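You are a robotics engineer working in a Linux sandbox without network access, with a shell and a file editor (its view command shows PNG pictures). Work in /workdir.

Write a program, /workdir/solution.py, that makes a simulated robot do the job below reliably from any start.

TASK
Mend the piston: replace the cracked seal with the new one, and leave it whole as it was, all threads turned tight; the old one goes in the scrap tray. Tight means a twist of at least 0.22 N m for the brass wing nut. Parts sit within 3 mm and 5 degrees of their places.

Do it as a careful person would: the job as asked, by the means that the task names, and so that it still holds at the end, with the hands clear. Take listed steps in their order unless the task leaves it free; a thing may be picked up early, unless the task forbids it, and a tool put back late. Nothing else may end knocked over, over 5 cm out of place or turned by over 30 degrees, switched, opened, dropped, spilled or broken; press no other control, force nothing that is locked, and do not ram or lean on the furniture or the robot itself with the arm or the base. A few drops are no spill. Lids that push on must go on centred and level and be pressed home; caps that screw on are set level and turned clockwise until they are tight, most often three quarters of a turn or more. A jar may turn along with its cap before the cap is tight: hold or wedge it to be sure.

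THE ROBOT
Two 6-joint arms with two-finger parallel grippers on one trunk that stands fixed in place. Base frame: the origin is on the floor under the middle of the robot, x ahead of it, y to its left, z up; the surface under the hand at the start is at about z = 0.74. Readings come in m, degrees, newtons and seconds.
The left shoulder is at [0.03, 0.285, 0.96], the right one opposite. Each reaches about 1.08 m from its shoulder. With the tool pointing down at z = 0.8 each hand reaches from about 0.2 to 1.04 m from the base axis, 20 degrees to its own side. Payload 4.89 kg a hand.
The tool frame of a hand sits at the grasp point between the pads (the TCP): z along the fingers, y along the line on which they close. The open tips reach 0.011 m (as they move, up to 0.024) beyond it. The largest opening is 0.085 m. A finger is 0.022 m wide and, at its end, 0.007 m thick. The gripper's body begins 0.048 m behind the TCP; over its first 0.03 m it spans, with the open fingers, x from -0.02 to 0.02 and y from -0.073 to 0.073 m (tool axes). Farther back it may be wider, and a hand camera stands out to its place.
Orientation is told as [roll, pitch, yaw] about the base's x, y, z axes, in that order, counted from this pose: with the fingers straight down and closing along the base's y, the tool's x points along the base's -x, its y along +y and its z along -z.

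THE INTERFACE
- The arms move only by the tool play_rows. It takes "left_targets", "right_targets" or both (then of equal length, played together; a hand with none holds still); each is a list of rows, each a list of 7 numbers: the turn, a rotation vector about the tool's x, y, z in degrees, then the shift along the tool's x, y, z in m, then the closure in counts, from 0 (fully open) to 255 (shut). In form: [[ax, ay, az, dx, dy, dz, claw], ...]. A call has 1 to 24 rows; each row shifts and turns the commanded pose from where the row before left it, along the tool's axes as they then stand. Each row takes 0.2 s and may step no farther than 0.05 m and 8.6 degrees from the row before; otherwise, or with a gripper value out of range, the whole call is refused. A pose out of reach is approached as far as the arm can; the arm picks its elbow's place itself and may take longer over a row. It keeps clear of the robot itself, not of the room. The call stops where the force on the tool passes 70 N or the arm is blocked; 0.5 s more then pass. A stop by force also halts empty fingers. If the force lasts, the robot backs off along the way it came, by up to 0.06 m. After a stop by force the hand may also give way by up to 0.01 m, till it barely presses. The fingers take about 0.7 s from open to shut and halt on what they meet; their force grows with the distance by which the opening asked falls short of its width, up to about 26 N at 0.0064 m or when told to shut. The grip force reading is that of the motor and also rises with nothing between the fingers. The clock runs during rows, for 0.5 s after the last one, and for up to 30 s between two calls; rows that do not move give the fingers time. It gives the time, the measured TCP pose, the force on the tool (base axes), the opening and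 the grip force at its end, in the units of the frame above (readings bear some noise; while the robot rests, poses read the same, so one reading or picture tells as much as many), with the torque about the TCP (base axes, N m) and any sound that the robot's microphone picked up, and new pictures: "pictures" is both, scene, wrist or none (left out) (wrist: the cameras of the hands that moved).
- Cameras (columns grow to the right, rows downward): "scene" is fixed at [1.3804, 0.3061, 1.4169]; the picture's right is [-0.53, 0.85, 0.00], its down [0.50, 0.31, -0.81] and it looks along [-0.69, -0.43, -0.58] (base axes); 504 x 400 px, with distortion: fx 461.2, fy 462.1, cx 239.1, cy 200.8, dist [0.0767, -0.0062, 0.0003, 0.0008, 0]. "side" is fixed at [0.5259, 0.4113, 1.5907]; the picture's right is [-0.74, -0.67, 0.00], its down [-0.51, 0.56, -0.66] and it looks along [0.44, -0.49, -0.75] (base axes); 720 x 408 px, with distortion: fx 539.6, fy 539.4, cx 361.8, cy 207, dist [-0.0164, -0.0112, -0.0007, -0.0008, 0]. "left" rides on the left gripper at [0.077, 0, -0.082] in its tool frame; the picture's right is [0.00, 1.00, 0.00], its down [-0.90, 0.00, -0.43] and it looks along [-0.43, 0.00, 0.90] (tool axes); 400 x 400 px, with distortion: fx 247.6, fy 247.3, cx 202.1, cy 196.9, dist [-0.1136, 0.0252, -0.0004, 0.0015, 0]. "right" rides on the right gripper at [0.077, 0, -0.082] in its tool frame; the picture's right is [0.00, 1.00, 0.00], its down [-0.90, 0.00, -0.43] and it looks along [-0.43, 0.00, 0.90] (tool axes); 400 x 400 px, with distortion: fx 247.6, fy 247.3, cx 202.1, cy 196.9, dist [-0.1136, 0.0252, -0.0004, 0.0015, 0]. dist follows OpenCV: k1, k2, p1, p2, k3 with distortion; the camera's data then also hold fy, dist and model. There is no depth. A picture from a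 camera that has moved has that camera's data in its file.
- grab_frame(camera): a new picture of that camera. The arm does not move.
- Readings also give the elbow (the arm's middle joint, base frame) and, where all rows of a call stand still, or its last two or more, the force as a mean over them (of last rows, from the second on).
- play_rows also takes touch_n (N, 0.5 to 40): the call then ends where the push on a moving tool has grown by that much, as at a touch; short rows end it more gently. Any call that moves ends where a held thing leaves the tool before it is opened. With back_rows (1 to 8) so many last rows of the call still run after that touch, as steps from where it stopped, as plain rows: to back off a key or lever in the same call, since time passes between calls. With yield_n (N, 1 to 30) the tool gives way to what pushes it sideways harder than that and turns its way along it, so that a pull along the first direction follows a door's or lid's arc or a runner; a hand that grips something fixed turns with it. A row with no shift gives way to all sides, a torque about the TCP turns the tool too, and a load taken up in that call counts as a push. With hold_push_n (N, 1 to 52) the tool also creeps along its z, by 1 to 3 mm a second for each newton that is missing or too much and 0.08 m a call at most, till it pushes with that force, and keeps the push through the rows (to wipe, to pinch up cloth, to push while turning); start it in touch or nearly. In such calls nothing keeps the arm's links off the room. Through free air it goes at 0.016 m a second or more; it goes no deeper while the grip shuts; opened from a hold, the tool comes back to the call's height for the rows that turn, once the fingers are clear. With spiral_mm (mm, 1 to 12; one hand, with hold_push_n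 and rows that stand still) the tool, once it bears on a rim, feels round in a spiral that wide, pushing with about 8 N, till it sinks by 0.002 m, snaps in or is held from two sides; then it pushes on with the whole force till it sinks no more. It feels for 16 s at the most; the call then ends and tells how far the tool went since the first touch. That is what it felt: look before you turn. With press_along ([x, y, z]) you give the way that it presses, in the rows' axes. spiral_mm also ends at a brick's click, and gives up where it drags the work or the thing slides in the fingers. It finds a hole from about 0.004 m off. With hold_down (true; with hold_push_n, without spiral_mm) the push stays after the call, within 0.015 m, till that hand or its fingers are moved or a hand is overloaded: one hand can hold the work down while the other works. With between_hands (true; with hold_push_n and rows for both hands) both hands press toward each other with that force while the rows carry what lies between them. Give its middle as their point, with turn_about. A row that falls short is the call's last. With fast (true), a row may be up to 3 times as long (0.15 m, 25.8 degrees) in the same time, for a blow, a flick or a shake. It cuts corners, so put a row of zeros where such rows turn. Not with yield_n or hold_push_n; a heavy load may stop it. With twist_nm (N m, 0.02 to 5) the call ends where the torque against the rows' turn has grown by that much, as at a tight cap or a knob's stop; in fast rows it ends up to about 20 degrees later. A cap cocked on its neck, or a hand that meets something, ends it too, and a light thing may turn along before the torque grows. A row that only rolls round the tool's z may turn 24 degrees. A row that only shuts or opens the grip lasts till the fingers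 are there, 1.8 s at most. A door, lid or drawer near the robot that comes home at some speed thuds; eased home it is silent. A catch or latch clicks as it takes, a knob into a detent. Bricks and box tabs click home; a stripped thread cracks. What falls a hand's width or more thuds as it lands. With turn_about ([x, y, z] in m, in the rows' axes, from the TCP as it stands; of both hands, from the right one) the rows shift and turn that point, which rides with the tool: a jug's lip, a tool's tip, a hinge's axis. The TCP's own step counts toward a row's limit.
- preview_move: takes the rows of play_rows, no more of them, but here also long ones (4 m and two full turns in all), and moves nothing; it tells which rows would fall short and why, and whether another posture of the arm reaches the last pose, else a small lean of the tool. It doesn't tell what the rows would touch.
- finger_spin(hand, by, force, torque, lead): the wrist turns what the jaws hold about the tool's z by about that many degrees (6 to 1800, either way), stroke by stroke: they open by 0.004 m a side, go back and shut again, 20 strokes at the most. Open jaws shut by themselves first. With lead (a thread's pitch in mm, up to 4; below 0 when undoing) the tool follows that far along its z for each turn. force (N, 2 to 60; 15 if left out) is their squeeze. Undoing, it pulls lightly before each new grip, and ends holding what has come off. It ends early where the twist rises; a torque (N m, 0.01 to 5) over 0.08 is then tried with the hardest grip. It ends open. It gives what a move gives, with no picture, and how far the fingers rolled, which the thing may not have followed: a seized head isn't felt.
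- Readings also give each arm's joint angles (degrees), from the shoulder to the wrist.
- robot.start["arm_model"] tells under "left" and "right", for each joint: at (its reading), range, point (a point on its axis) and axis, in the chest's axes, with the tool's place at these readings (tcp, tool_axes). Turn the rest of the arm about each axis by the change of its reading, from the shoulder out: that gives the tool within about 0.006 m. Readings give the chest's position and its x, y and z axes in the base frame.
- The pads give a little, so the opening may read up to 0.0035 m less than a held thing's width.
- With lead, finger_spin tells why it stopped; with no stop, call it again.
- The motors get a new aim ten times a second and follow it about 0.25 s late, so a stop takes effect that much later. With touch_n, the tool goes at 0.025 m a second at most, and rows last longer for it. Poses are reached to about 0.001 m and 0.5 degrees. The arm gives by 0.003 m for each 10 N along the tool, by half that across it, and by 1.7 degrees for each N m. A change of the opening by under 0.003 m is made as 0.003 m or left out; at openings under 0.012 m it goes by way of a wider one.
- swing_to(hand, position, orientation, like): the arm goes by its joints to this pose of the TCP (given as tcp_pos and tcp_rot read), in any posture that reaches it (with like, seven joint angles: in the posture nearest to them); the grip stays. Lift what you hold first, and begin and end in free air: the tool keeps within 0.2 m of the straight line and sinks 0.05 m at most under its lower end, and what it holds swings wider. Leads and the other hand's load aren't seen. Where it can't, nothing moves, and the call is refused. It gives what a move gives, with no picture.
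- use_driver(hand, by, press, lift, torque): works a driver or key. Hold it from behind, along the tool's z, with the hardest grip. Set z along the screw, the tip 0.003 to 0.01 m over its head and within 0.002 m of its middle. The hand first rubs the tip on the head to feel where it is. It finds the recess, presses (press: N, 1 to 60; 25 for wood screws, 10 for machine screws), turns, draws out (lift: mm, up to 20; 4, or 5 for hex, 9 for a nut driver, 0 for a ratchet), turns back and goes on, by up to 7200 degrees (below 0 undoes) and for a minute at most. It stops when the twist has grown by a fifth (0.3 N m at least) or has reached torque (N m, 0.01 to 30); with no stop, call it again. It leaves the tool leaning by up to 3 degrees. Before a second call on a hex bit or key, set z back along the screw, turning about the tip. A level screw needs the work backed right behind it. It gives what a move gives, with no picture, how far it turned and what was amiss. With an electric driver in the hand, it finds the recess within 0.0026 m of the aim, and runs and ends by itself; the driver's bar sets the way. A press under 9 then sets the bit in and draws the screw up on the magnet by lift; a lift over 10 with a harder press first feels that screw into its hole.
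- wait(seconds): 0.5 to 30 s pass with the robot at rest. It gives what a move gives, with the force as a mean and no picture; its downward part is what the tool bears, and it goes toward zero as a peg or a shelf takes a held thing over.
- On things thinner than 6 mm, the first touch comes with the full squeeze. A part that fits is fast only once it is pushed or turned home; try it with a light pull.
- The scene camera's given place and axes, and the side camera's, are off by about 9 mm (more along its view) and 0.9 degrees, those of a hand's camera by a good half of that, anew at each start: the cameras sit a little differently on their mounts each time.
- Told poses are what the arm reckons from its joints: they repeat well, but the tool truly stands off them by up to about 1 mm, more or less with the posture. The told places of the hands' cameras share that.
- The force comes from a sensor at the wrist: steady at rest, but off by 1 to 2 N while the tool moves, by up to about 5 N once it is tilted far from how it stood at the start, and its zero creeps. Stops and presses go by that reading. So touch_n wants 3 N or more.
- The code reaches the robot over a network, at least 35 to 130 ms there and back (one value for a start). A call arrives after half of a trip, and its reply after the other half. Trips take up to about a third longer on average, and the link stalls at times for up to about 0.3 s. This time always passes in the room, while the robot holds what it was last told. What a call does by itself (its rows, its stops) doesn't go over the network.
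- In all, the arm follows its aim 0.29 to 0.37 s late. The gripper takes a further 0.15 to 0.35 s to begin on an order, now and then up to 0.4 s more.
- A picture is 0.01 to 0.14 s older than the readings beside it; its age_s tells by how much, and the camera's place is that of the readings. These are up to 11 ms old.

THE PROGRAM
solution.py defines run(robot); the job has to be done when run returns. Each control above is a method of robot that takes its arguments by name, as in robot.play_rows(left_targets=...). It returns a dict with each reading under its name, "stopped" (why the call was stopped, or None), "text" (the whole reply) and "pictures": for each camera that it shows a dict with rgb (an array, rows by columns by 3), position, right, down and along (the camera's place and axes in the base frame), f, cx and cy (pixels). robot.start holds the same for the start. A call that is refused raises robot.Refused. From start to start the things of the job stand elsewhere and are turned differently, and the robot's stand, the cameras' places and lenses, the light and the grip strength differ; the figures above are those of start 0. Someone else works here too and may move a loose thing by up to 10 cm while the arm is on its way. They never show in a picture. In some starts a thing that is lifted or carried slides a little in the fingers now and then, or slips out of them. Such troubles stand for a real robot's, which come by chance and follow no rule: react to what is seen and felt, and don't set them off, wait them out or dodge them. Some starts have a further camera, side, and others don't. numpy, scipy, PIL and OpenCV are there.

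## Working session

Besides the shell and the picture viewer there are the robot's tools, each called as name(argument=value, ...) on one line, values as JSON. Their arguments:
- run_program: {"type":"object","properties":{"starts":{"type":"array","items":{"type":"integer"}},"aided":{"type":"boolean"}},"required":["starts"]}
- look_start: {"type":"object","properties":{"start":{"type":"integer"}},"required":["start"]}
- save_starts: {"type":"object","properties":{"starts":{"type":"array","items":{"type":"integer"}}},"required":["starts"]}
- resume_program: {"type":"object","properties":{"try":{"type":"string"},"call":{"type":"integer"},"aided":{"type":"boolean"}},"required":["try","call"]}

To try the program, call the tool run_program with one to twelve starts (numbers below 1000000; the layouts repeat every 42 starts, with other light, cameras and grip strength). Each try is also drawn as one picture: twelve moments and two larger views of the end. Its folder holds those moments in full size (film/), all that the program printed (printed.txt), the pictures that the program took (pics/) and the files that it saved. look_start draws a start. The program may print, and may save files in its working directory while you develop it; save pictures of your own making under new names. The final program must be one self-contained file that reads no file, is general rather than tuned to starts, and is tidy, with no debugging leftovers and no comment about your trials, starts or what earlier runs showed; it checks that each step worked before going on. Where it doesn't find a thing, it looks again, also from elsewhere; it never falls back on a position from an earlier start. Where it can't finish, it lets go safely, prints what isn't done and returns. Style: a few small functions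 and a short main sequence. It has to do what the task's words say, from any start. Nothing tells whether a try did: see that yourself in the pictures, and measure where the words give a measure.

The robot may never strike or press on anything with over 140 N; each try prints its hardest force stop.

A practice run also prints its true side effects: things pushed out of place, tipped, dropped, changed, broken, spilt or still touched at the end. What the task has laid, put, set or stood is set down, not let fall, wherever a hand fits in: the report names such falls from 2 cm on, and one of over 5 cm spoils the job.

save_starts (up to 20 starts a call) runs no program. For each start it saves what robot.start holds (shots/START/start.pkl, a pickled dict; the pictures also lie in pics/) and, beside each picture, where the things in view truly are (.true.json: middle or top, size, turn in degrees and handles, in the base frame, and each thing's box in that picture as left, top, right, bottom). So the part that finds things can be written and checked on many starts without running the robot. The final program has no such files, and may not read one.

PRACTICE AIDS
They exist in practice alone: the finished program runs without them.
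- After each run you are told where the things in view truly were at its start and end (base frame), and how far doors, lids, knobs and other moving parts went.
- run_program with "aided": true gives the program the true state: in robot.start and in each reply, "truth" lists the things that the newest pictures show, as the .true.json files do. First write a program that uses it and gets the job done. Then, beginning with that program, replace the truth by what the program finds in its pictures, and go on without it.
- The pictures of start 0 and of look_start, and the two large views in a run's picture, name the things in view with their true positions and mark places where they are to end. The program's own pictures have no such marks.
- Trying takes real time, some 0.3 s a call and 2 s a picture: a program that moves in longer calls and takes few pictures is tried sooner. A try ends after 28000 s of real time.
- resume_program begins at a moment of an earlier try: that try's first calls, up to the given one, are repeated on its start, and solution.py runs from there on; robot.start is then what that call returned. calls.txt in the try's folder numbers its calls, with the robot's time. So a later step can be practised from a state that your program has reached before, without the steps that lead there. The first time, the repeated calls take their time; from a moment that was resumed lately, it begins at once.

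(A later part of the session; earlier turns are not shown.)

```bash
cd /workdir; sed -n 420,1000p dev/sol.py; cat dev/wrap.py
```

```text
                turn = Rotation.from_matrix(change[:3, :3]).as_rotvec(degrees=True)
                rows.append([*np.round([*turn, *change[:3, 3]], 7).tolist(), claw])
                self.aim = frame
            self.read(self.robot.play_rows(**{self.side + '_targets': rows}, **options))
            stopped = self.stopped
            if 'line' in stopped:
                self.aim = raised(start, self.tool[2, 3] - start[2, 3])
            elif stopped or 'hold_push_n' in options:
                self.aim = self.tool
            if self.held and 'left the tool' in stopped:
                self.pause()
            if self.held and self.width < 0.002:
                self.held = None
                raise Slipped
            if stopped:
                return False
        return True

    def pause(self):
        self.play([self.aim] * 2)

    def path(self, *goals, step=0.035):
        poses, start = [], self.coordinates(self.aim)
        for end in map(self.coordinates, goals):
            count = np.ceil(max(np.linalg.norm((end - start)[:3]) / step, np.abs(end - start)[3:].sum() / 7.5) - 1e-3)
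            poses += [tool_pose(at[:3], *at[3:]) for at in np.linspace(start, end, int(count) + 1)[1:]]
            start = end
        return poses

    def travel(self, goal):
        """Go to a pose in free air, over the top of everything unless it is close by."""
        for _ in range(3):
            change = np.abs(self.coordinates(goal) - self.coordinates(self.aim))
            way = [raised(self.aim, max(CARRY_Z - self.aim[2, 3], 0)), self.overhead(self.aim),
                   self.overhead(goal), raised(goal, max(CARRY_Z - goal[2, 3], 0))]
            self.play(self.path(*(way if change[:2].max() > 0.02 or change[3:].max() > 20 else []), goal) + [goal])
            if np.linalg.norm(self.tool[:3, 3] - goal[:3, 3]) < 0.0025:
                return
            self.aim = self.tool
        raise Failure('the arm does not get where it is sent')

    def descend(self, height, touch=4):
        """Go straight down to a height or until something is touched; returns the height reached."""
        goal = raised(self.aim, height - self.aim[2, 3])
        self.play(self.path(goal, step=0.005) + [goal], touch_n=touch)
        return self.tool[2, 3]

    def rise(self):
        self.play(self.path(raised(self.aim, max(CARRY_Z - self.aim[2, 3], 0)), step=0.02))

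    def open(self, opening):
        self.held, self.opening = None, opening
        self.play([self.aim])

    def shut(self):
        self.open(0)

    def let_go(self):
        self.open(self.width + LETTING_GO)
        self.rise()

    def hold(self, part, frame):
        self.held, self.grip, self.held_width = part, np.linalg.solve(self.tool, frame), self.width
        self.grip[1, 3] = 0  # the closing fingers centre it

    def draw_back(self):
        """Fold the arm toward its shoulder in the plane in which it began, out of the other arm's way."""
        self.travel(self.parked)


# ------------------------------------------------------------------------------------------- bench

class Bench:
    """The working hand and where things were last seen."""

    def __init__(self, robot):
        self.hand, self.idle = Hand(robot, 'left'), Hand(robot, 'right')
        self.main = self.hand  # the one that works on the stud
        self.places = {}
        self.edge = None  # outline of the table, as far as it has been seen
        self.wings = None  # yaw of the nut as it was found
        self.thread = 0.0  # how far the nut had to turn to come off

    @property
    def stud(self):
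        return self.places[PISTON][:2, 3]

    def within(self, thing, xy):
        local = moved(np.linalg.inv(self.places[thing]), (*xy, TABLE_Z))
        return bool((abs(local[:2]) < thing.points[:, :2].max(0)).all())

    def surface(self, xy):
        levels = {PISTON: PLATE_Z, TRAY: TABLE_Z + 0.004}
        return max([TABLE_Z] + [z for thing, z in levels.items() if thing in self.places and self.within(thing, xy)])

    def obstacles(self, but=None):
        idle = self.idle.parked[:3, 3] + grid((-0.08, -0.08, -0.02), (0.08, 0.08, 0.28), 0.05)
        return np.vstack([idle] + [moved(frame, thing.points) for thing, frame in self.places.items() if thing is not but])

    def fits(self, tool, openings, margin, obstacles):
        """Whether the arm can take this pose with that much room around the hand."""
        arm = self.hand.arm(tool)
        if arm is None or self.hand.arm(self.hand.overhead(tool)) is None or arm[:, 2].min() < TABLE_Z + 0.075:
            return False
        blocks = np.vstack([hand_blocks(opening) for opening in openings])
        local = moved(np.linalg.inv(tool), obstacles)[:, None]
        gaps = np.linalg.norm(local - np.clip(local, blocks[:, 0], blocks[:, 1]), axis=2)
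        return gaps.min() > margin and np.linalg.norm(obstacles[:, None] - arm, axis=2).min() > ARM_RADIUS + margin

    def view_of(self, xy, distance, yaw=0, tilt=0):
        """Point the hand at a place on the table, as nearly from that side as it can; returns its view in a list."""
        obstacles, inward = self.obstacles(), self.hand.shoulder[:2] - xy
        choices = product(range(-180, 180, 30), TILTS, (0, 0.025, 0.05))
        for turn, lean, short in sorted(choices, key=lambda c: abs(c[0]) + abs(c[1] - tilt) + 500 * c[2]):
            place = xy + short * inward / np.linalg.norm(inward)
            tool = tool_pose((*place, TABLE_Z), yaw + turn, lean) @ pose((0, 0, -distance))
            if self.fits(tool, [FULLY_OPEN], 0.02, obstacles):
                self.hand.opening = FULLY_OPEN
                self.hand.travel(tool)
                return [self.hand.look()]
        return []

    def spot(self, thing, views):
        """Note where the views show a thing, leaving out all other things; returns whether they do."""
        self.places.pop(thing, None)
        views = [copy(view) for view in views]
        for view, (other, frame) in product(views, self.places.items()):
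            if other is not TRAY or thing is SPACER:
                view.hide([moved(frame, piece) for piece in other.pieces[other is PISTON:]])
        frame = find(thing, views, self.surface) if views else None
        if frame is not None and np.linalg.norm(frame[:2, 3] - self.stud) < 0.42:
            self.places[thing] = frame
        return thing in self.places

    def search(self, thing):
        """Look for a thing where it was last, then all around the piston; returns whether it was found."""
        stops = [(self.places[thing][:2, 3], 0.2, 0)] if thing in self.places else []
        stops += [(self.stud + offset, 0.29, yaw) for offset, yaw in (
            ((-0.08, 0), 0), ((0.08, 0), -90), ((-0.1, 0), -90), ((0.05, 0.03), 90), ((-0.25, -0.1), 0), ((0.2, 0.05), 0))]
        return any(self.spot(thing, self.view_of(*stop)) for stop in stops)

    def free_spots(self):
        """Bare places on the table, best first: near the piston and far from the table's edge."""
        taken = self.obstacles()[:, :2]
        costs = {}
        for offset in grid((-0.3, -0.18), (0.09, 0.18), 0.0301):
            xy = self.stud + offset
            inside = cv2.pointPolygonTest(self.edge, tuple(xy), True)
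            room = np.linalg.norm(taken - xy, axis=1).min()
            if inside > 0.06 and room > 0.05 and self.hand.reaches(xy + (0.01, 0)):
                costs[tuple(xy)] = (np.linalg.norm(offset) - min(inside, 0.17) - 3 * min(room, 0.08)
                                    - 0.05 * self.idle.reaches(xy))
        return sorted(costs, key=costs.get)


def calibrate_hand(bench, views=()):
    """Look at the piston from several sides and calibrate the working hand on it; returns the views."""
    hand, plate, views = bench.hand, bench.places[PISTON], list(views)
    for distance in (0.18, 0.21):
        for turn, tilt in ((90, 0), (0, 0), (-90, 0), (-90, -20)):
            views += bench.view_of(bench.stud, distance, wrap(yaw_of(plate), 180) + turn, tilt)
        solved = calibrate(views, plate)
        if solved:
            hand.mount, hand.plate = solved
            bench.places[PISTON] = hand.plate
            return views
    raise Failure("the bolts of the piston's plate are not to be seen")


def use(bench, hand):
    """Go on with this hand."""
    if hand is not bench.hand:
        bench.hand.draw_back()
        bench.hand, bench.idle = hand, bench.hand
        if hand.plate is None:
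            calibrate_hand(bench)
        bench.places[PISTON] = hand.plate


def overview(hand):
    """A view of the table from high up, and a rough pose of the piston's plate."""
    for xy in ((0.76, 0), (0.66, 0.08), (0.7, -0.1)):
        hand.travel(tool_pose((*xy, 1.07), 0))
        view = hand.look()
        plate = find(PISTON, [view])
        if plate is not None:
            return view, plate
    raise Failure('the piston is not to be seen')


def survey(bench):
    """Find the piston and what stands around it, and choose the hand that works on it."""
    bench.idle.draw_back()
    view, bench.places[PISTON] = overview(bench.hand)
    bench.spot(LEAFLET, [view])
    views = calibrate_hand(bench, [view])
    bench.spot(LEAFLET, [view, views[-2]])
    green = [view.on_level(np.argwhere(view.table)[::20, ::-1], TABLE_Z) for view in views if view.table.any()]
    bench.edge = cv2.convexHull(np.vstack(green)[:, :2].astype(np.float32))
    bench.wings = wing_yaw(views[1:], (*bench.stud, NUT.seat))
    for thing in (TRAY, NEW_SEAL):
        if not (bench.spot(thing, [view]) or bench.search(thing)):
            raise Failure(f'the {thing.name} is not to be seen')
    if not bench.hand.reaches(bench.stud):
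        bench.main = bench.idle


# --------------------------------------------------------------------------- picking and placing

@dataclass
class Grasp:
    tool: np.ndarray
    width: float  # of the part between the pads
    opening: float
    square: bool  # the pads meet sides of the part that are level and parallel


def upright_tilt(grip):
    """The tilt of the tool at which a part that is held like this stands upright."""
    return np.degrees(np.arctan2(grip[0, 2], -grip[2, 2]))


def grasp_pose(part, frame, yaw, tilt):
    """The tool's pose for a grip on a part, and the part's width there. Low parts go to the pads' lower corner."""
    points, slope = moved(frame, part.points), np.radians(tilt)
    upright = frame[2, 2] > 0.9
    middle = moved(frame, (0, 0, part.grip + 0.007 if upright else part.waist))
    floor = points[:, 2].min() + (part.grip if upright else 0.001)
    aside = 0.005 * np.sign(tilt) * (middle[2] - floor < 0.0065)
    depth = min((middle[2] - floor - (0.011 - abs(aside)) * abs(np.sin(slope))) / np.cos(slope), 0.008)
    tips = tool_pose(middle, yaw, tilt) @ pose((aside, 0, depth))
    width = 2 * abs((points[points[:, 2] > floor] - middle) @ tips[:3, 1]).max()
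    return tips @ pose((0, 0, -finger_reach(width))), width


def choose_grasp(bench, part, frame, tilt=0, ignore=None):
    """The best grip that there is room for: at the wanted tilt, else one from which the part can be stood up."""
    upright, any_way = frame[2, 2] > 0.9, not part.period and abs(frame[2, 2]) > 0.9
    across = 0 if any_way else np.degrees(np.arctan2(frame[1, 0], frame[0, 0])) + (0 if upright else 90)
    ranked = []
    for turn, lean in product(range(-180, 180, 15), TILTS):
        tool, width = grasp_pose(part, frame, across + turn, lean)
        square = any_way or turn % 180 == 0
        ideal = upright_tilt(np.linalg.solve(tool, frame))
        cost = (abs(wrap(across + turn)) / 10 + abs(lean - tilt) / 2 + 40 * (upright and lean != tilt)
                + (ideal - np.clip(ideal, min(TILTS), max(STEEP_TILTS))) ** 2 / 100 + 300 * (not square))
        ranked += [(cost + extra, margin, Grasp(tool, width, min(width + room, FULLY_OPEN), square))
                   for room, margin, extra in ((0.026, 0.006, 0), (LETTING_GO, 0.005, 15), (LETTING_GO, 0.002, 30))]
    obstacles = bench.obstacles(but=ignore or part)
    return next((grasp for _, margin, grasp in sorted(ranked, key=lambda entry: entry[0])
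                 if bench.fits(grasp.tool, [grasp.opening, grasp.width], margin, obstacles)), None)


def take(hand, part, frame, grasp):
    """Go down around a part and shut; returns whether it is held as planned."""
    hand.opening = grasp.opening
    hand.travel(raised(grasp.tool, 0.05))
    if hand.descend(grasp.tool[2, 3]) < grasp.tool[2, 3] + 0.003:
        hand.shut()
        if -0.004 < hand.width - grasp.width < 0.002 or not grasp.square and hand.width > 0.002:
            hand.hold(part, frame)
            return True
        hand.open(grasp.opening)
    hand.rise()
    return False


def release_poses(bench, spots, yaws):
    """Tool poses that set the held part down on one of the spots, as nearly upright as can be, best first."""
    hand, obstacles = bench.hand, bench.obstacles()
    ideal = upright_tilt(hand.grip)
    tilts = sorted(TILTS + STEEP_TILTS, key=lambda tilt: abs(tilt - ideal))
    choices = sorted(product(enumerate(spots), yaws), key=lambda c: c[0][0] + abs(c[1]) / 5)
    for tilt, ((_, xy), yaw) in product(tilts[:4], choices):
        tool = tool_pose((0, 0, 0), yaw, tilt)
        points = moved(tool @ hand.grip, hand.held.points)
        lowest = min(points[:, 2].min(), moved(tool, grid(*hand_blocks(hand.width)[0]))[:, 2].min())
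        tool[:3, 3] = *(xy - points.mean(0)[:2]), bench.surface(xy) - lowest
        if bench.fits(tool, [hand.width + LETTING_GO], 0.002, obstacles):
            yield xy, tool


def set_down(bench, spots, yaws=range(-180, 180, 15)):
    """Set the held part down on the first spot that proves to be free; returns whether one did."""
    hand, part, blocked = bench.hand, bench.hand.held, []
    for xy, tool in release_poses(bench, spots, yaws):
        if all(np.linalg.norm(np.subtract(xy, other)) > 0.05 for other in blocked):
            hand.travel(raised(tool, 0.035))
            if hand.descend(tool[2, 3] - 0.01) < tool[2, 3] + 0.01 or len(blocked) > 1:
                bench.places[part] = hand.load
                hand.let_go()
                return True
            blocked.append(xy)
    return False


def put_aside(bench):
    if not set_down(bench, bench.free_spots()):
        raise Failure(f'there is no room to set the {bench.hand.held.name} down')


def pick_up(bench, part, grasp, tilt):
    """Look at a loose part from just above this grip, correct the grip and lift the part; returns the grip made."""
    hand, before = bench.hand, bench.places[part]
    hand.opening = FULLY_OPEN
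    hand.travel(raised(grasp.tool, 0.075))
    if not bench.spot(part, [hand.look()]) or np.linalg.norm(bench.places[part][:3, 3] - before[:3, 3]) > 0.015:
        return None
    grasp = choose_grasp(bench, part, bench.places[part], tilt)
    if grasp is None or not take(hand, part, bench.places[part], grasp):
        return None
    del bench.places[part]
    hand.rise()
    return grasp


def fetch(bench, part, tilt=0):
    """Pick a loose part up squarely at that tilt of the tool. It may first have to be stood up or moved."""
    hand = bench.hand
    for _ in range(2 * TRIES):
        if part not in bench.places and not bench.search(part):
            raise Failure(f'the {part.name} is not to be seen')
        grasp = choose_grasp(bench, part, bench.places[part], tilt)
        if grasp is None and bench.hand is not hand:
            raise Failure(f'neither hand has room to grip the {part.name}')
        if grasp is None:
            use(bench, bench.idle)
        elif grasp := pick_up(bench, part, grasp, tilt):
            if bench.hand is hand and grasp.square and abs(upright_tilt(hand.grip) - tilt) < 3 and hand.load[2, 2] > 0.99:
                return
            put_aside(bench)
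            use(bench, hand)
    raise Failure(f'the {part.name} does not let itself be picked up')


# ----------------------------------------------------------------------------------------- the nut

def wing_yaw(views, position):
    return max(range(-90, 90, 2), key=lambda yaw: likeness(NUT, pose(position, yaw), views))


def turn_to(bench, yaw, step=22.5, pitch=PITCH, **options):
    """Turn the hand about the stud to a yaw, following the thread; returns the angle turned."""
    hand, axis = bench.hand, pose((*bench.stud, 0))
    start = hand.coordinates(hand.aim)[3]
    angles = np.linspace(0, yaw - start, 1 + max(int(np.ceil(abs(yaw - start) / step - 0.01)), 1))[1:]
    hand.play([axis @ pose((0, 0, angle * pitch / 360), angle) @ np.linalg.inv(axis) @ hand.aim for angle in angles],
              **options)
    return abs(hand.coordinates(hand.aim)[3] - start)


def grip_nut(bench, height, yaw):
    """Come from above and grip the hub of the nut on the stud, with the pads along its wings."""
    frame = pose((*bench.stud, height), yaw)
    tool, width = grasp_pose(NUT, frame, yaw, 0)
    if not take(bench.hand, NUT, frame, Grasp(tool, width, NUT_CLEARANCE, True)):
        raise Failure('the wing nut is not where it should be')


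def regrip(bench, angle):
    """Let go of the nut, turn back by half a turn, and grip it again."""
    hand, frame = bench.hand, bench.hand.load
    *_, height, yaw, _ = hand.coordinates(hand.aim)
    hand.open(NUT_CLEARANCE)
    hand.play([tool_pose((*bench.stud, height), yaw)])
    turn_to(bench, yaw + angle, pitch=0)
    hand.shut()
    if not 0.016 < hand.width < 0.023:
        raise Failure('the wing nut is not where it should be')
    hand.hold(NUT, frame)


def threaded(hand):
    """Pull lightly on the held nut; returns whether the thread holds it."""
    hand.play([raised(hand.aim, 0.0045)] * 3)
    holds = hand.lift < -3
    if holds:
        hand.play([raised(hand.aim, -0.0045)])
    return holds


def unscrew(bench):
    hand = bench.hand
    heading = hand.heading(tool_pose((*bench.stud, 0), 0))
    height, wings = NUT.seat, bench.wings
    if bench.thread:
        height = THREAD_Z
        wings = wing_yaw(bench.view_of(bench.stud, 0.18, 90) + bench.view_of(bench.stud, 0.18), (*bench.stud, height))
    grip_nut(bench, height, heading + wrap(wings - heading, 180))
    for _ in range(MOST_STROKES):
        bench.thread += turn_to(bench, heading + 90)
        if not threaded(hand):
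            return hand.rise()
        regrip(bench, -180)
    raise Failure('the wing nut does not come off')


def tighten(bench):
    """Turn the held nut down its thread until it is tight; returns False if the thread does not take it."""
    hand = bench.hand
    heading = hand.heading(tool_pose((*bench.stud, 0), 0))
    hand.play([raised(hand.aim, -0.001)])
    turned = turn_to(bench, heading - 90, step=7.5, twist_nm=0.12)
    if not threaded(hand):
        return False
    for _ in range(MOST_STROKES):
        regrip(bench, 180)
        turned += turn_to(bench, heading - 90, step=7.5, twist_nm=0.12)
        if hand.twist > 0.12 or hand.stopped:
            break
    for _ in range(30):
        if hand.twist >= TIGHT:
            break
        turned += turn_to(bench, hand.coordinates(hand.aim)[3] - 3)
    if hand.twist < TIGHT or turned < bench.thread - 400:
        raise Failure('the wing nut does not come tight on its seat')
    hand.open(NUT_CLEARANCE)
    hand.rise()
    return True


# ----------------------------------------------------------------------------------------- the job

def lift_off(bench, part, tilt=0):
    """Lift the topmost part off the stud."""
    use(bench, bench.main)
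    if part is NUT:
        return unscrew(bench)
    frame = pose((*bench.stud, part.seat))
    grasp = choose_grasp(bench, part, frame, tilt, ignore=PISTON)
    if grasp is None or not take(bench.hand, part, frame, grasp):
        raise Failure(f'the {part.name} cannot be gripped on the piston')
    bench.hand.rise()


def remove(bench, part):
    """Take a part off the piston and leave it on the table."""
    for _ in range(TRIES):
        try:
            lift_off(bench, part)
            return put_aside(bench)
        except Slipped:
            if bench.search(part):
                return
    raise Failure(f'the {part.name} keeps slipping')


def way_into_tray(bench, seal):
    """A place in the tray that the working hand can bring the seal to, with the tool's yaw and tilt there."""
    if not bench.search(TRAY):
        raise Failure('the scrap tray is not to be seen')
    for shift in (0, -0.012, 0.012, -0.024, 0.024):
        xy = moved(bench.places[TRAY], (shift, 0, 0))[:2]
        grasp = choose_grasp(bench, seal, seal.resting(*xy, 0, 0, bench.surface(xy)))
        if grasp:
            return xy, *np.round(bench.hand.coordinates(grasp.tool)[3:])
    return None


def in_tray(bench, seal):
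    views = bench.view_of(bench.places[seal][:2, 3], 0.2)
    return (all(bench.spot(thing, views) or bench.search(thing) for thing in (seal, TRAY))
            and bench.within(TRAY, bench.places[seal][:2, 3]))


def scrap(bench, seal):
    """Take the seal off the piston and lay it in the tray, by way of the other hand if need be."""
    for _ in range(TRIES):
        way = way_into_tray(bench, seal)
        if way is None:
            if seal not in bench.places:
                remove(bench, seal)
            use(bench, bench.idle)
            continue
        xy, yaw, tilt = way
        try:
            (fetch if seal in bench.places else lift_off)(bench, seal, tilt)
            if not set_down(bench, [xy], [yaw]):
                put_aside(bench)
            elif in_tray(bench, seal):
                return
        except Slipped:
            bench.search(seal)
    raise Failure(f'the {seal.name} does not stay in the tray')


def slide_on(bench):
    """Lower the held part over the stud and make it fast; returns whether that worked."""
    hand, part = bench.hand, bench.hand.held
    heading = hand.heading(tool_pose((*bench.stud, 0), 0))
    yaw = heading + 45 + wrap(bench.wings + TIGHTENING - heading - 45, 180) if part is NUT else 0
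    hand.travel(tool_pose((*bench.stud, STUD_Z + 0.008), yaw) @ pose(-hand.grip[:3, 3]))
    if abs(hand.width - hand.held_width) > 0.002:
        return False
    home = (THREAD_Z if part is NUT else part.seat) + hand.grip[2, 3]
    hand.descend(home - 0.004)
    if hand.load[2, 3] > STUD_Z - 0.0015 - 0.004 * (part is not NUT):
        hand.play([hand.aim] * 3, hold_push_n=5, spiral_mm=5)
        hand.descend(home - 0.004)
    if part is NUT:
        return tighten(bench)
    if hand.load[2, 3] > STUD_Z - 0.01:
        return False
    hand.let_go()
    return True


def seated(bench, part):
    """Press on a part's upper rim with the fingertips; returns whether it is there and home."""
    use(bench, bench.main)
    hand, rim = bench.hand, part.points[-1]
    hand.opening = max(2 * np.hypot(*rim[:2]) - 0.009, 0.016)
    height = part.seat + rim[2] + finger_reach(hand.opening)
    hand.travel(tool_pose((*bench.stud, CARRY_Z), 0))
    reached = hand.descend(height - 0.006, touch=8)
    hand.rise()
    return abs(reached - height) < 0.003


def refit(bench, part):
    """Bring a loose part onto the piston."""
    for _ in range(TRIES):
        try:
            use(bench, bench.main)
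            fetch(bench, part)
            if not slide_on(bench):
                bench.hand.rise()
                put_aside(bench)
            elif part is NUT or seated(bench, part):
                return
        except Slipped:
            if not bench.search(part) and part is not NUT and seated(bench, part):
                return
    raise Failure(f'the {part.name} does not go on')


def clear_away(bench):
    """Leave nothing in the hand and draw it back."""
    hand = bench.hand
    if hand.held and np.linalg.norm(hand.load[:3, 3] - (*bench.stud, THREAD_Z - 0.005)) > 0.01:
        put_aside(bench)
    hand.open(NUT_CLEARANCE)
    hand.draw_back()


def run(robot):
    bench = Bench(robot)
    steps = [(remove, NUT), (remove, SPACER), (remove, FOLLOWER), (scrap, OLD_SEAL),
             (refit, NEW_SEAL), (refit, FOLLOWER), (refit, SPACER), (refit, NUT)]
    try:
        survey(bench)
        while steps:
            step, part = steps[0]
            step(bench, part)
            steps.pop(0)
        print('The piston is mended.')
    except (Failure, robot.Refused) as error:
        print(f'Stopped: {error}. Not done:', ', '.join(f'{step.__name__} the {part.name}' for step, part in steps))
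    try:
        clear_away(bench)
    except (Failure, Slipped, robot.Refused) as error:
        print(f'The hand could not be drawn back: {error}')


# ======== development logging ========
import pickle as _pk, traceback as _tb
_LOG = open('log.txt', 'w'); _S = dict(t=0, truth=[], n=0, depth=0, calls=0)
_NAMES = {'new seal': 'new seal', 'cracked seal': 'cracked seal', 'follower': 'brass follower', 'spacer': 'steel spacer', 'wing nut': 'brass wing nut', 'scrap tray': 'scrap', 'leaflet': 'piston leaflet'}
def _log(*a): print('%6.1f c%d' % (_S['t'], _S['calls']), '  ' * _S['depth'], *a, file=_LOG, flush=True)
def _f(a, n=1): return '[' + ' '.join('%.*f' % (n, x) for x in np.ravel(a)) + ']'
class _Robot:
    def __init__(s, robot): s.r = robot; s.start = robot.start; s.Refused = robot.Refused
    def play_rows(s, **kw):
        r = s.r.play_rows(**kw); _S['t'] = r['time_s']; _S['calls'] += 1; _S['reply'] = r
        _S['extra'] = [l for l in r['text'].split('\n') if l and not l.startswith(('left', 'right', 'chest', 'time_s', 'truth'))]
        return r
    def grab_frame(s, **kw):
        r = s.r.grab_frame(**kw); _S['truth'] = r.get('truth') or []; _S['pic'] = r['pictures'][kw['camera']]; _S['calls'] += 1
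        return r
_play = Hand.play
def _logged_play(self, poses, **o):
    goal = poses[-1] if len(poses) else None
    try: return _play(self, poses, **o)
    finally:
        if goal is not None:
            r = _S['reply']; c = self.coordinates(self.tool)
            _log('play', self.side[0], len(poses), o or '', _f(c[:3] * 1000), _f(c[3:]), 'e', _f((self.tool - goal)[:3, 3] * 1000), 'F', _f(r[self.side + '_ft_force']), 'Mz %.2f w %.1f' % (r[self.side + '_moment'][2], self.width * 1000), 'q4 %.0f' % r[self.side + '_joint angles'][3], ' '.join(_S['extra'])[:330])
Hand.play = _logged_play
_look = Hand.look
def _logged_look(self):
    v = _look(self); _S['n'] += 1
    _pk.dump(dict(pic=_S['pic'], p=self.tool[:3, 3], R=self.tool[:3, :3], w=self.width, truth=_S['truth'], side=self.side, mount=self.mount), open('look%03d.pkl' % _S['n'], 'wb'))
    _log('look', _S['n']); return v
Hand.look = _logged_look
_spot = Bench.spot
def _logged_spot(self, thing, views):
    ok = _spot(self, thing, views); t = [x for x in _S['truth'] if x['name'] == _NAMES[thing.name]]; t = t[0] if t else None
    true = t and (t.get('centre') or t.get('top'))
    if ok:
        fr = self.places[thing]; c = moved(fr, (0, 0, thing.points[:, 2].max() / 2))
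        _log('SPOT', thing.name, '%.2f' % likeness(thing, fr, views), _f(c * 1000), 'tilt %.0f yaw %.0f' % (np.degrees(np.arccos(np.clip(fr[2, 2], -1, 1))), np.degrees(np.arctan2(fr[1, 0], fr[0, 0]))), t and ('err ' + _f((c - true) * 1000), t.get('tilt'), t.get('yaw')))
    else: _log('NOT SEEN', thing.name, t and (true, t.get('tilt')))
    return ok
Bench.spot = _logged_spot
def _wrap(name):
    fn = globals()[name]
    def inner(*a, **k):
        _log('>>', name, *[x.name for x in a if isinstance(x, Thing)]); _S['depth'] += 1
        try:
            r = fn(*a, **k)
            if name == 'calibrate_hand': _log('CAL', _f(a[0].stud * 1000), 'mount', _f(a[0].hand.mount[:3, 3] * 1000), [x['centre'] for x in _S['truth'] if 'nut' in x['name']])
            if name == 'survey': _log('WINGS', a[0].wings, 'edge', _f(a[0].edge.reshape(-1, 2).min(0), 2), _f(a[0].edge.reshape(-1, 2).max(0), 2))
            if isinstance(r, (bool, np.bool_)): _log('<<', name, r)
            return r
        except Slipped:
            _log('SLIPPED in', name); raise
        except Failure as e:
            _log('FAILURE in', name, e); raise
        finally: _S['depth'] -= 1
    inner.__name__ = name; globals()[name] = inner
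for _n in 'survey calibrate_hand remove scrap refit fetch pick_up take set_down slide_on seated tighten unscrew threaded in_tray clear_away'.split(): _wrap(_n)
_run = run
def run(robot):
    try: _run(_Robot(robot))
    except Exception: _log(_tb.format_exc()); raise
```

```bash
cd /workdir; awk '$1+0>=325 && $1+0<=530' runs/012_start4/log.txt | cut -c1-260
```

```text
 325.6 c172      play l 2  [780.4 -10.4 914.9] [-0.2 -0.1] e [0.5 -0.3 -0.1] F [0.1 -0.1 0.1] Mz 0.01 w 15.6 q4 45 
 328.6 c173      play l 11 {'touch_n': 8} [780.4 -10.4 873.9] [-0.2 -0.1] e [0.5 -0.3 6.1] F [0.0 0.0 1.4] Mz 0.03 w 15.6 q4 49 stopped in row 11 (left hand): the force on the tool changed by as much as was asked; the commanded pose now lies on the row's line,
 329.9 c174      play l 3  [780.3 -10.4 914.8] [-0.2 -0.2] e [0.4 -0.3 -0.2] F [0.6 0.0 0.1] Mz 0.01 w 15.6 q4 45 
 329.9 c174      << seated True
 329.9 c174  >> refit wing nut
 329.9 c174    >> fetch wing nut
 329.9 c174      >> pick_up wing nut
 332.3 c175        play l 8  [750.9 -131.3 839.9] [-0.1 -0.1] e [0.1 -0.8 -0.4] F [0.1 0.0 0.3] Mz 0.02 w 85.2 q4 33 
 332.3 c176        look 11
 332.3 c176        SPOT wing nut 0.69 [751.3 -130.4 752.2] tilt 0 yaw -2 ('err [0.3 -0.4 0.2]', 0, 179.0)
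 332.3 c176        >> take wing nut
 333.9 c177          play l 2  [751.9 -130.4 815.5] [-1.6 -0.1] e [0.6 0.0 -0.3] F [0.2 -0.1 0.6] Mz 0.02 w 46.5 q4 35 
 336.8 c178          play l 11 {'touch_n': 4} [752.1 -130.5 765.5] [-1.6 -0.1] e [0.8 -0.1 -0.3] F [0.0 -0.1 0.4] Mz 0.02 w 46.5 q4 37 
 338.4 c179          play l 1  [752.1 -130.5 765.5] [-1.6 -0.1] e [0.8 -0.1 -0.3] F [-0.1 0.0 0.4] Mz 0.02 w 19.5 q4 37 
 338.4 c179          << take True
 340.7 c180        play l 8  [751.7 -130.5 913.7] [-1.6 -0.1] e [0.4 -0.1 -1.3] F [-0.2 0.1 -0.6] Mz 0.01 w 19.5 q4 25 
 340.7 c180    >> slide_on
 342.7 c181      play l 6  [780.8 -10.4 893.6] [16.5 0.0] e [0.1 -0.5 -0.9] F [-0.2 -0.2 0.5] Mz 0.02 w 19.5 q4 47 
 344.2 c182      play l 4 {'touch_n': 4} [781.1 -9.9 884.3] [16.5 0.0] e [0.4 0.0 3.8] F [-0.1 -0.1 1.0] Mz 0.02 w 19.5 q4 48 stopped in row 4 (left hand): the force on the tool changed by as much as was asked; the commanded pose now lies on the row's line, as
 344.2 c182      >> tighten
 345.1 c183        play l 1  [781.1 -9.9 884.3] [16.5 0.0] e [0.4 0.0 1.0] F [0.2 -0.1 3.0] Mz 0.01 w 19.5 q4 48 
 349.5 c184        play l 18 {'twist_nm': 0.12} [779.6 -11.2 883.7] [-112.4 -0.1] e [-0.0 -0.3 0.9] F [-1.0 -2.7 0.3] Mz 0.04 w 19.5 q4 48 
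 349.5 c184        >> threaded
 350.9 c185          play l 3  [779.6 -11.2 883.7] [-112.4 -0.2] e [-0.0 -0.3 -3.6] F [0.6 -3.7 -6.3] Mz 0.04 w 19.5 q4 48 
 351.8 c186          play l 1  [779.6 -11.2 883.7] [-112.4 -0.2] e [-0.0 -0.3 0.9] F [-4.1 -1.3 1.1] Mz 0.03 w 19.5 q4 48 
 351.8 c186          << threaded True
 353.8 c187        play l 1  [779.5 -11.1 883.6] [-112.5 -0.1] e [-0.1 -0.2 0.8] F [0.1 -0.2 0.2] Mz 0.01 w 66.0 q4 48 
 354.8 c188        play l 1  [780.7 -10.4 883.5] [-112.0 -0.1] e [0.8 -0.3 0.7] F [0.1 0.0 0.0] Mz 0.01 w 66.0 q4 48 
 357.3 c189        play l 8  [780.6 -10.5 883.4] [67.9 0.1] e [0.7 -0.4 0.6] F [-0.1 0.3 0.2] Mz 0.01 w 66.0 q4 48 
 358.9 c190        play l 1  [780.1 -10.3 883.4] [68.0 0.1] e [0.2 -0.2 0.6] F [-2.2 1.2 0.3] Mz 0.01 w 19.5 q4 48 
 364.4 c191        play l 24 {'twist_nm': 0.12} [780.2 -10.0 882.7] [-112.2 0.1] e [0.3 0.1 0.7] F [-3.8 1.5 0.1] Mz 0.05 w 19.5 q4 48 
 366.8 c192        play l 1  [780.2 -10.0 882.8] [-112.2 0.1] e [0.3 0.1 0.8] F [-0.3 0.1 0.3] Mz 0.01 w 66.3 q4 48 
 367.7 c193        play l 1  [780.2 -10.0 882.8] [-112.2 0.1] e [0.3 0.1 0.8] F [-0.2 -0.1 0.3] Mz 0.01 w 66.3 q4 48 
 370.2 c194        play l 8  [780.0 -10.0 883.8] [68.0 0.0] e [0.1 0.1 1.8] F [0.2 0.2 0.4] Mz 0.01 w 66.3 q4 48 
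 371.7 c195        play l 1  [779.9 -10.0 883.8] [68.0 -0.0] e [-0.0 0.1 1.8] F [-0.3 0.6 0.3] Mz 0.01 w 19.5 q4 48 
 377.3 c196        play l 24 {'twist_nm': 0.12} [780.0 -10.3 882.8] [-112.4 -0.0] e [0.1 -0.2 1.5] F [-3.6 1.4 0.3] Mz 0.04 w 19.5 q4 48 
 379.2 c197        play l 1  [780.7 -10.5 883.1] [-112.1 0.0] e [0.8 -0.4 1.8] F [-0.1 -0.2 0.0] Mz 0.01 w 66.0 q4 48 
 380.1 c198        play l 1  [780.7 -10.5 883.1] [-112.1 0.0] e [0.8 -0.4 1.8] F [0.1 -0.1 0.2] Mz 0.00 w 66.0 q4 48 
 382.5 c199        play l 8  [780.5 -10.5 883.0] [67.8 0.0] e [0.6 -0.4 1.7] F [0.1 0.0 0.2] Mz 0.01 w 66.0 q4 48 
 384.2 c200        play l 1  [780.0 -10.3 883.2] [67.8 0.0] e [0.1 -0.2 1.9] F [-2.4 1.1 0.7] Mz 0.01 w 19.5 q4 48 
 390.8 c201        play l 24 {'twist_nm': 0.12} [779.8 -10.3 882.2] [-112.0 0.2] e [-0.1 -0.2 1.7] F [-3.6 1.5 -0.6] Mz 0.05 w 19.5 q4 48 
 393.9 c202        play l 1  [779.8 -10.2 881.5] [-112.0 0.2] e [-0.1 -0.1 1.0] F [0.2 -0.2 0.2] Mz 0.01 w 66.3 q4 48 
 394.8 c203        play l 1  [779.8 -10.3 881.6] [-112.0 0.2] e [-0.1 -0.2 1.1] F [0.3 0.0 0.0] Mz 0.01 w 66.3 q4 48 
 397.1 c204        play l 8  [780.6 -10.7 883.2] [67.8 -0.0] e [0.7 -0.6 2.7] F [0.2 -0.2 0.1] Mz 0.01 w 66.3 q4 48 
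 399.1 c205        play l 1  [780.1 -10.4 883.1] [67.9 0.0] e [0.2 -0.3 2.6] F [-1.6 0.6 0.3] Mz 0.01 w 19.5 q4 48 
 405.6 c206        play l 24 {'twist_nm': 0.12} [779.9 -10.1 882.4] [-112.1 0.1] e [-0.0 0.0 2.6] F [-0.6 0.3 -2.1] Mz 0.03 w 19.5 q4 48 
 408.3 c207        play l 1  [780.3 -10.2 882.8] [-112.1 0.1] e [0.4 -0.1 3.0] F [0.3 0.2 0.3] Mz 0.00 w 66.3 q4 48 
 409.2 c208        play l 1  [780.4 -10.2 882.7] [-112.1 0.1] e [0.5 -0.1 2.9] F [0.3 0.0 0.3] Mz 0.00 w 66.3 q4 48 
 411.7 c209        play l 8  [780.6 -10.4 883.1] [67.9 0.0] e [0.7 -0.3 3.3] F [-0.2 0.1 -0.1] Mz 0.01 w 66.9 q4 48 
 413.3 c210        play l 1  [780.0 -10.2 883.0] [67.9 0.0] e [0.1 -0.1 3.2] F [-2.7 1.4 0.2] Mz 0.00 w 19.5 q4 48 
 421.4 c211        play l 24 {'twist_nm': 0.12} [780.0 -10.0 882.3] [-112.0 0.0] e [0.1 0.1 3.3] F [0.1 0.1 0.4] Mz 0.03 w 19.5 q4 48 
 424.0 c212        play l 1  [780.3 -10.2 882.8] [-112.0 0.0] e [0.4 -0.1 3.8] F [0.1 0.1 0.1] Mz 0.01 w 66.9 q4 48 
 425.0 c213        play l 1  [780.4 -10.2 882.8] [-112.0 0.0] e [0.5 -0.1 3.8] F [0.0 0.1 0.2] Mz 0.00 w 66.9 q4 48 
 427.4 c214        play l 8  [780.5 -10.4 883.2] [68.0 -0.1] e [0.6 -0.3 4.2] F [0.1 0.3 0.2] Mz 0.01 w 66.9 q4 48 
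 429.1 c215        play l 1  [780.0 -10.2 883.1] [68.1 -0.1] e [0.1 -0.1 4.1] F [-2.2 1.3 0.3] Mz 0.01 w 19.5 q4 48 
 434.7 c216        play l 24 {'twist_nm': 0.12} [780.0 -10.0 882.3] [-112.0 0.0] e [0.1 0.1 4.0] F [0.1 0.3 0.2] Mz 0.03 w 19.5 q4 48 
 436.4 c217        play l 1  [780.2 -10.1 882.6] [-112.1 0.0] e [0.3 0.0 4.3] F [0.0 0.0 0.2] Mz 0.02 w 66.9 q4 48 
 437.4 c218        play l 1  [780.2 -10.1 882.7] [-112.1 0.0] e [0.3 0.0 4.4] F [0.1 0.3 0.0] Mz 0.01 w 66.9 q4 48 
 439.7 c219        play l 8  [780.4 -10.3 883.0] [67.7 -0.1] e [0.5 -0.2 4.7] F [0.2 0.4 0.4] Mz 0.01 w 66.9 q4 48 
 441.5 c220        play l 1  [780.0 -10.2 883.0] [67.7 -0.1] e [0.1 -0.1 4.7] F [-2.2 1.6 0.5] Mz 0.00 w 19.5 q4 48 
 448.4 c221        play l 24 {'twist_nm': 0.12} [780.0 -10.2 882.4] [-112.3 0.2] e [0.1 -0.1 4.9] F [0.2 0.3 -2.2] Mz 0.02 w 19.5 q4 48 
 451.0 c222        play l 1  [780.2 -10.3 883.4] [-112.3 0.2] e [0.3 -0.2 5.9] F [0.2 0.1 0.0] Mz 0.01 w 66.0 q4 48 
 452.0 c223        play l 1  [780.3 -10.3 883.4] [-112.3 0.2] e [0.4 -0.2 5.9] F [0.3 -0.1 -0.1] Mz 0.01 w 66.0 q4 48 
 454.3 c224        play l 8  [780.5 -10.5 883.8] [67.8 -0.2] e [0.6 -0.4 6.3] F [0.6 0.4 0.2] Mz 0.02 w 66.3 q4 47 
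 456.1 c225        play l 1  [779.9 -10.3 883.8] [67.8 -0.2] e [-0.0 -0.2 6.3] F [-1.8 1.4 0.7] Mz 0.01 w 19.5 q4 47 
 461.8 c226        play l 24 {'twist_nm': 0.12} [779.9 -10.2 883.0] [-112.3 0.2] e [-0.0 -0.1 6.2] F [-3.1 1.7 0.2] Mz 0.04 w 19.5 q4 48 
 463.9 c227        play l 1  [779.9 -10.2 883.0] [-112.4 0.2] e [-0.0 -0.1 6.2] F [0.6 0.2 0.1] Mz 0.01 w 66.0 q4 48 
 464.9 c228        play l 1  [779.9 -10.2 883.0] [-112.4 0.2] e [-0.0 -0.1 6.2] F [0.6 0.1 0.3] Mz 0.02 w 66.0 q4 48 
 467.2 c229        play l 8  [780.0 -10.4 883.2] [67.7 0.1] e [0.1 -0.3 6.4] F [0.8 0.1 0.1] Mz 0.01 w 66.0 q4 48 
 469.0 c230        play l 1  [779.8 -10.3 883.4] [67.7 0.1] e [-0.1 -0.2 6.6] F [-0.5 0.5 0.4] Mz 0.01 w 19.5 q4 48 
 474.6 c231        play l 24 {'twist_nm': 0.12} [780.1 -10.1 882.5] [-112.2 0.2] e [0.2 0.0 6.5] F [-3.7 1.8 0.3] Mz 0.05 w 19.5 q4 48 
 476.6 c232        play l 1  [780.2 -10.1 882.7] [-112.3 0.2] e [0.3 0.0 6.7] F [0.7 0.2 0.4] Mz 0.02 w 66.3 q4 48 
 477.5 c233        play l 1  [780.2 -10.1 882.6] [-112.3 0.2] e [0.3 0.0 6.6] F [0.7 0.1 0.6] Mz 0.03 w 66.3 q4 48 
 479.9 c234        play l 8  [780.0 -10.2 883.2] [67.7 0.1] e [0.1 -0.1 7.2] F [0.5 0.1 0.0] Mz 0.01 w 66.3 q4 48 
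 481.6 c235        play l 1  [780.0 -10.2 883.3] [67.7 0.1] e [0.1 -0.1 7.3] F [0.5 0.4 0.1] Mz 0.01 w 19.5 q4 48 
 487.2 c236        play l 24 {'twist_nm': 0.12} [779.9 -10.1 882.4] [-112.3 0.1] e [-0.0 0.0 7.1] F [-3.4 1.9 -0.1] Mz 0.04 w 19.5 q4 48 
 489.2 c237        play l 1  [780.1 -10.1 882.7] [-112.4 0.1] e [0.2 0.0 7.4] F [0.7 0.0 -0.1] Mz 0.00 w 66.0 q4 48 
 490.2 c238        play l 1  [780.1 -10.2 882.6] [-112.4 0.1] e [0.2 -0.1 7.3] F [0.3 0.1 0.0] Mz 0.01 w 66.0 q4 48 
 492.5 c239        play l 8  [780.1 -10.5 883.7] [67.8 0.0] e [0.2 -0.4 8.4] F [0.4 0.2 0.1] Mz 0.02 w 66.0 q4 48 
 494.3 c240        play l 1  [779.8 -10.5 883.7] [67.8 0.0] e [-0.1 -0.4 8.4] F [-0.9 0.6 0.3] Mz 0.02 w 19.5 q4 48 
 499.8 c241        play l 24 {'twist_nm': 0.12} [780.0 -10.1 883.0] [-112.3 0.0] e [0.1 0.0 8.5] F [-3.2 2.0 0.6] Mz 0.05 w 19.5 q4 48 
 502.2 c242        play l 1  [780.0 -10.1 883.0] [-112.3 0.0] e [0.1 0.0 8.5] F [0.3 0.1 0.3] Mz 0.01 w 65.7 q4 48 
 503.2 c243        play l 1  [780.0 -10.1 883.0] [-112.3 0.0] e [0.1 0.0 8.5] F [0.3 0.0 0.1] Mz 0.01 w 65.7 q4 48 
 505.5 c244        play l 8  [780.8 -10.3 883.3] [68.0 0.0] e [0.9 -0.2 8.8] F [0.1 0.0 0.3] Mz 0.01 w 65.7 q4 48 
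 507.3 c245        play l 1  [779.9 -9.9 884.0] [68.0 -0.0] e [-0.0 0.2 9.5] F [-2.3 1.3 1.3] Mz -0.02 w 19.5 q4 48 
 509.8 c246        play l 24 {'twist_nm': 0.12} [779.9 -10.0 883.8] [13.0 -0.0] e [-0.0 0.1 10.0] F [0.5 0.0 0.3] Mz -0.09 w 19.5 q4 48 stopped in row 8 (left hand): the torque grew by the amount asked; the commanded pose is now the measured one
 510.8 c247        play l 1  [779.9 -10.0 883.8] [10.7 0.0] e [-0.0 -0.0 0.0] F [0.4 -0.2 0.2] Mz 0.12 w 19.5 q4 48 
 511.8 c248        play l 1  [779.9 -9.9 883.8] [7.6 0.0] e [-0.0 0.1 0.0] F [0.6 0.1 0.2] Mz 0.17 w 19.5 q4 48 
 512.8 c249        play l 1  [780.4 -10.1 888.7] [4.6 -0.3] e [0.5 -0.1 4.9] F [-0.5 1.3 8.9] Mz 0.11 w 3.9 q4 48 
 513.7 c250        play l 1  [780.4 -10.0 888.7] [1.9 -0.3] e [0.5 -0.0 5.0] F [-0.8 1.2 8.1] Mz 0.26 w 3.9 q4 48 
 514.7 c251        play l 1  [780.4 -10.0 888.7] [-1.4 -0.2] e [0.5 -0.0 5.0] F [-2.4 1.8 8.5] Mz 0.17 w 3.9 q4 48 
 515.6 c252        play l 1  [780.5 -9.4 888.7] [-4.3 -0.4] e [0.6 0.6 5.0] F [-1.6 1.9 8.5] Mz 0.12 w 3.9 q4 48 
 516.6 c253        play l 1  [780.9 -9.2 888.8] [-6.8 -0.1] e [0.9 0.8 5.1] F [-0.6 3.8 8.5] Mz 0.35 w 3.9 q4 47 
 518.6 c254        play l 1  [780.9 -9.2 888.6] [-6.9 0.0] e [0.9 0.8 4.9] F [0.6 0.4 0.2] Mz 0.01 w 66.3 q4 48 
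 519.7 c255        play l 2  [779.9 -10.1 915.3] [-7.8 -0.1] e [-0.1 -0.1 0.3] F [0.6 0.2 -0.2] Mz 0.01 w 66.3 q4 45 
 519.7 c255        << tighten True
 519.7 c255      << slide_on True
 519.7 c255  >> clear_away
 520.7 c256    play l 1  [779.8 -10.0 915.1] [-7.8 0.0] e [-0.2 0.0 0.1] F [0.7 0.1 -0.1] Mz 0.00 w 66.3 q4 45 
 524.8 c257    play l 17  [389.5 287.3 1128.6] [0.3 -0.1] e [-2.1 -2.9 -1.4] F [0.9 -0.1 -0.4] Mz 0.01 w 66.3 q4 110 
 526.0 c258    play l 2  [391.9 290.6 1130.4] [0.3 0.0] e [0.3 0.4 0.4] F [0.5 0.2 -0.3] Mz 0.02 w 66.3 q4 110 
```

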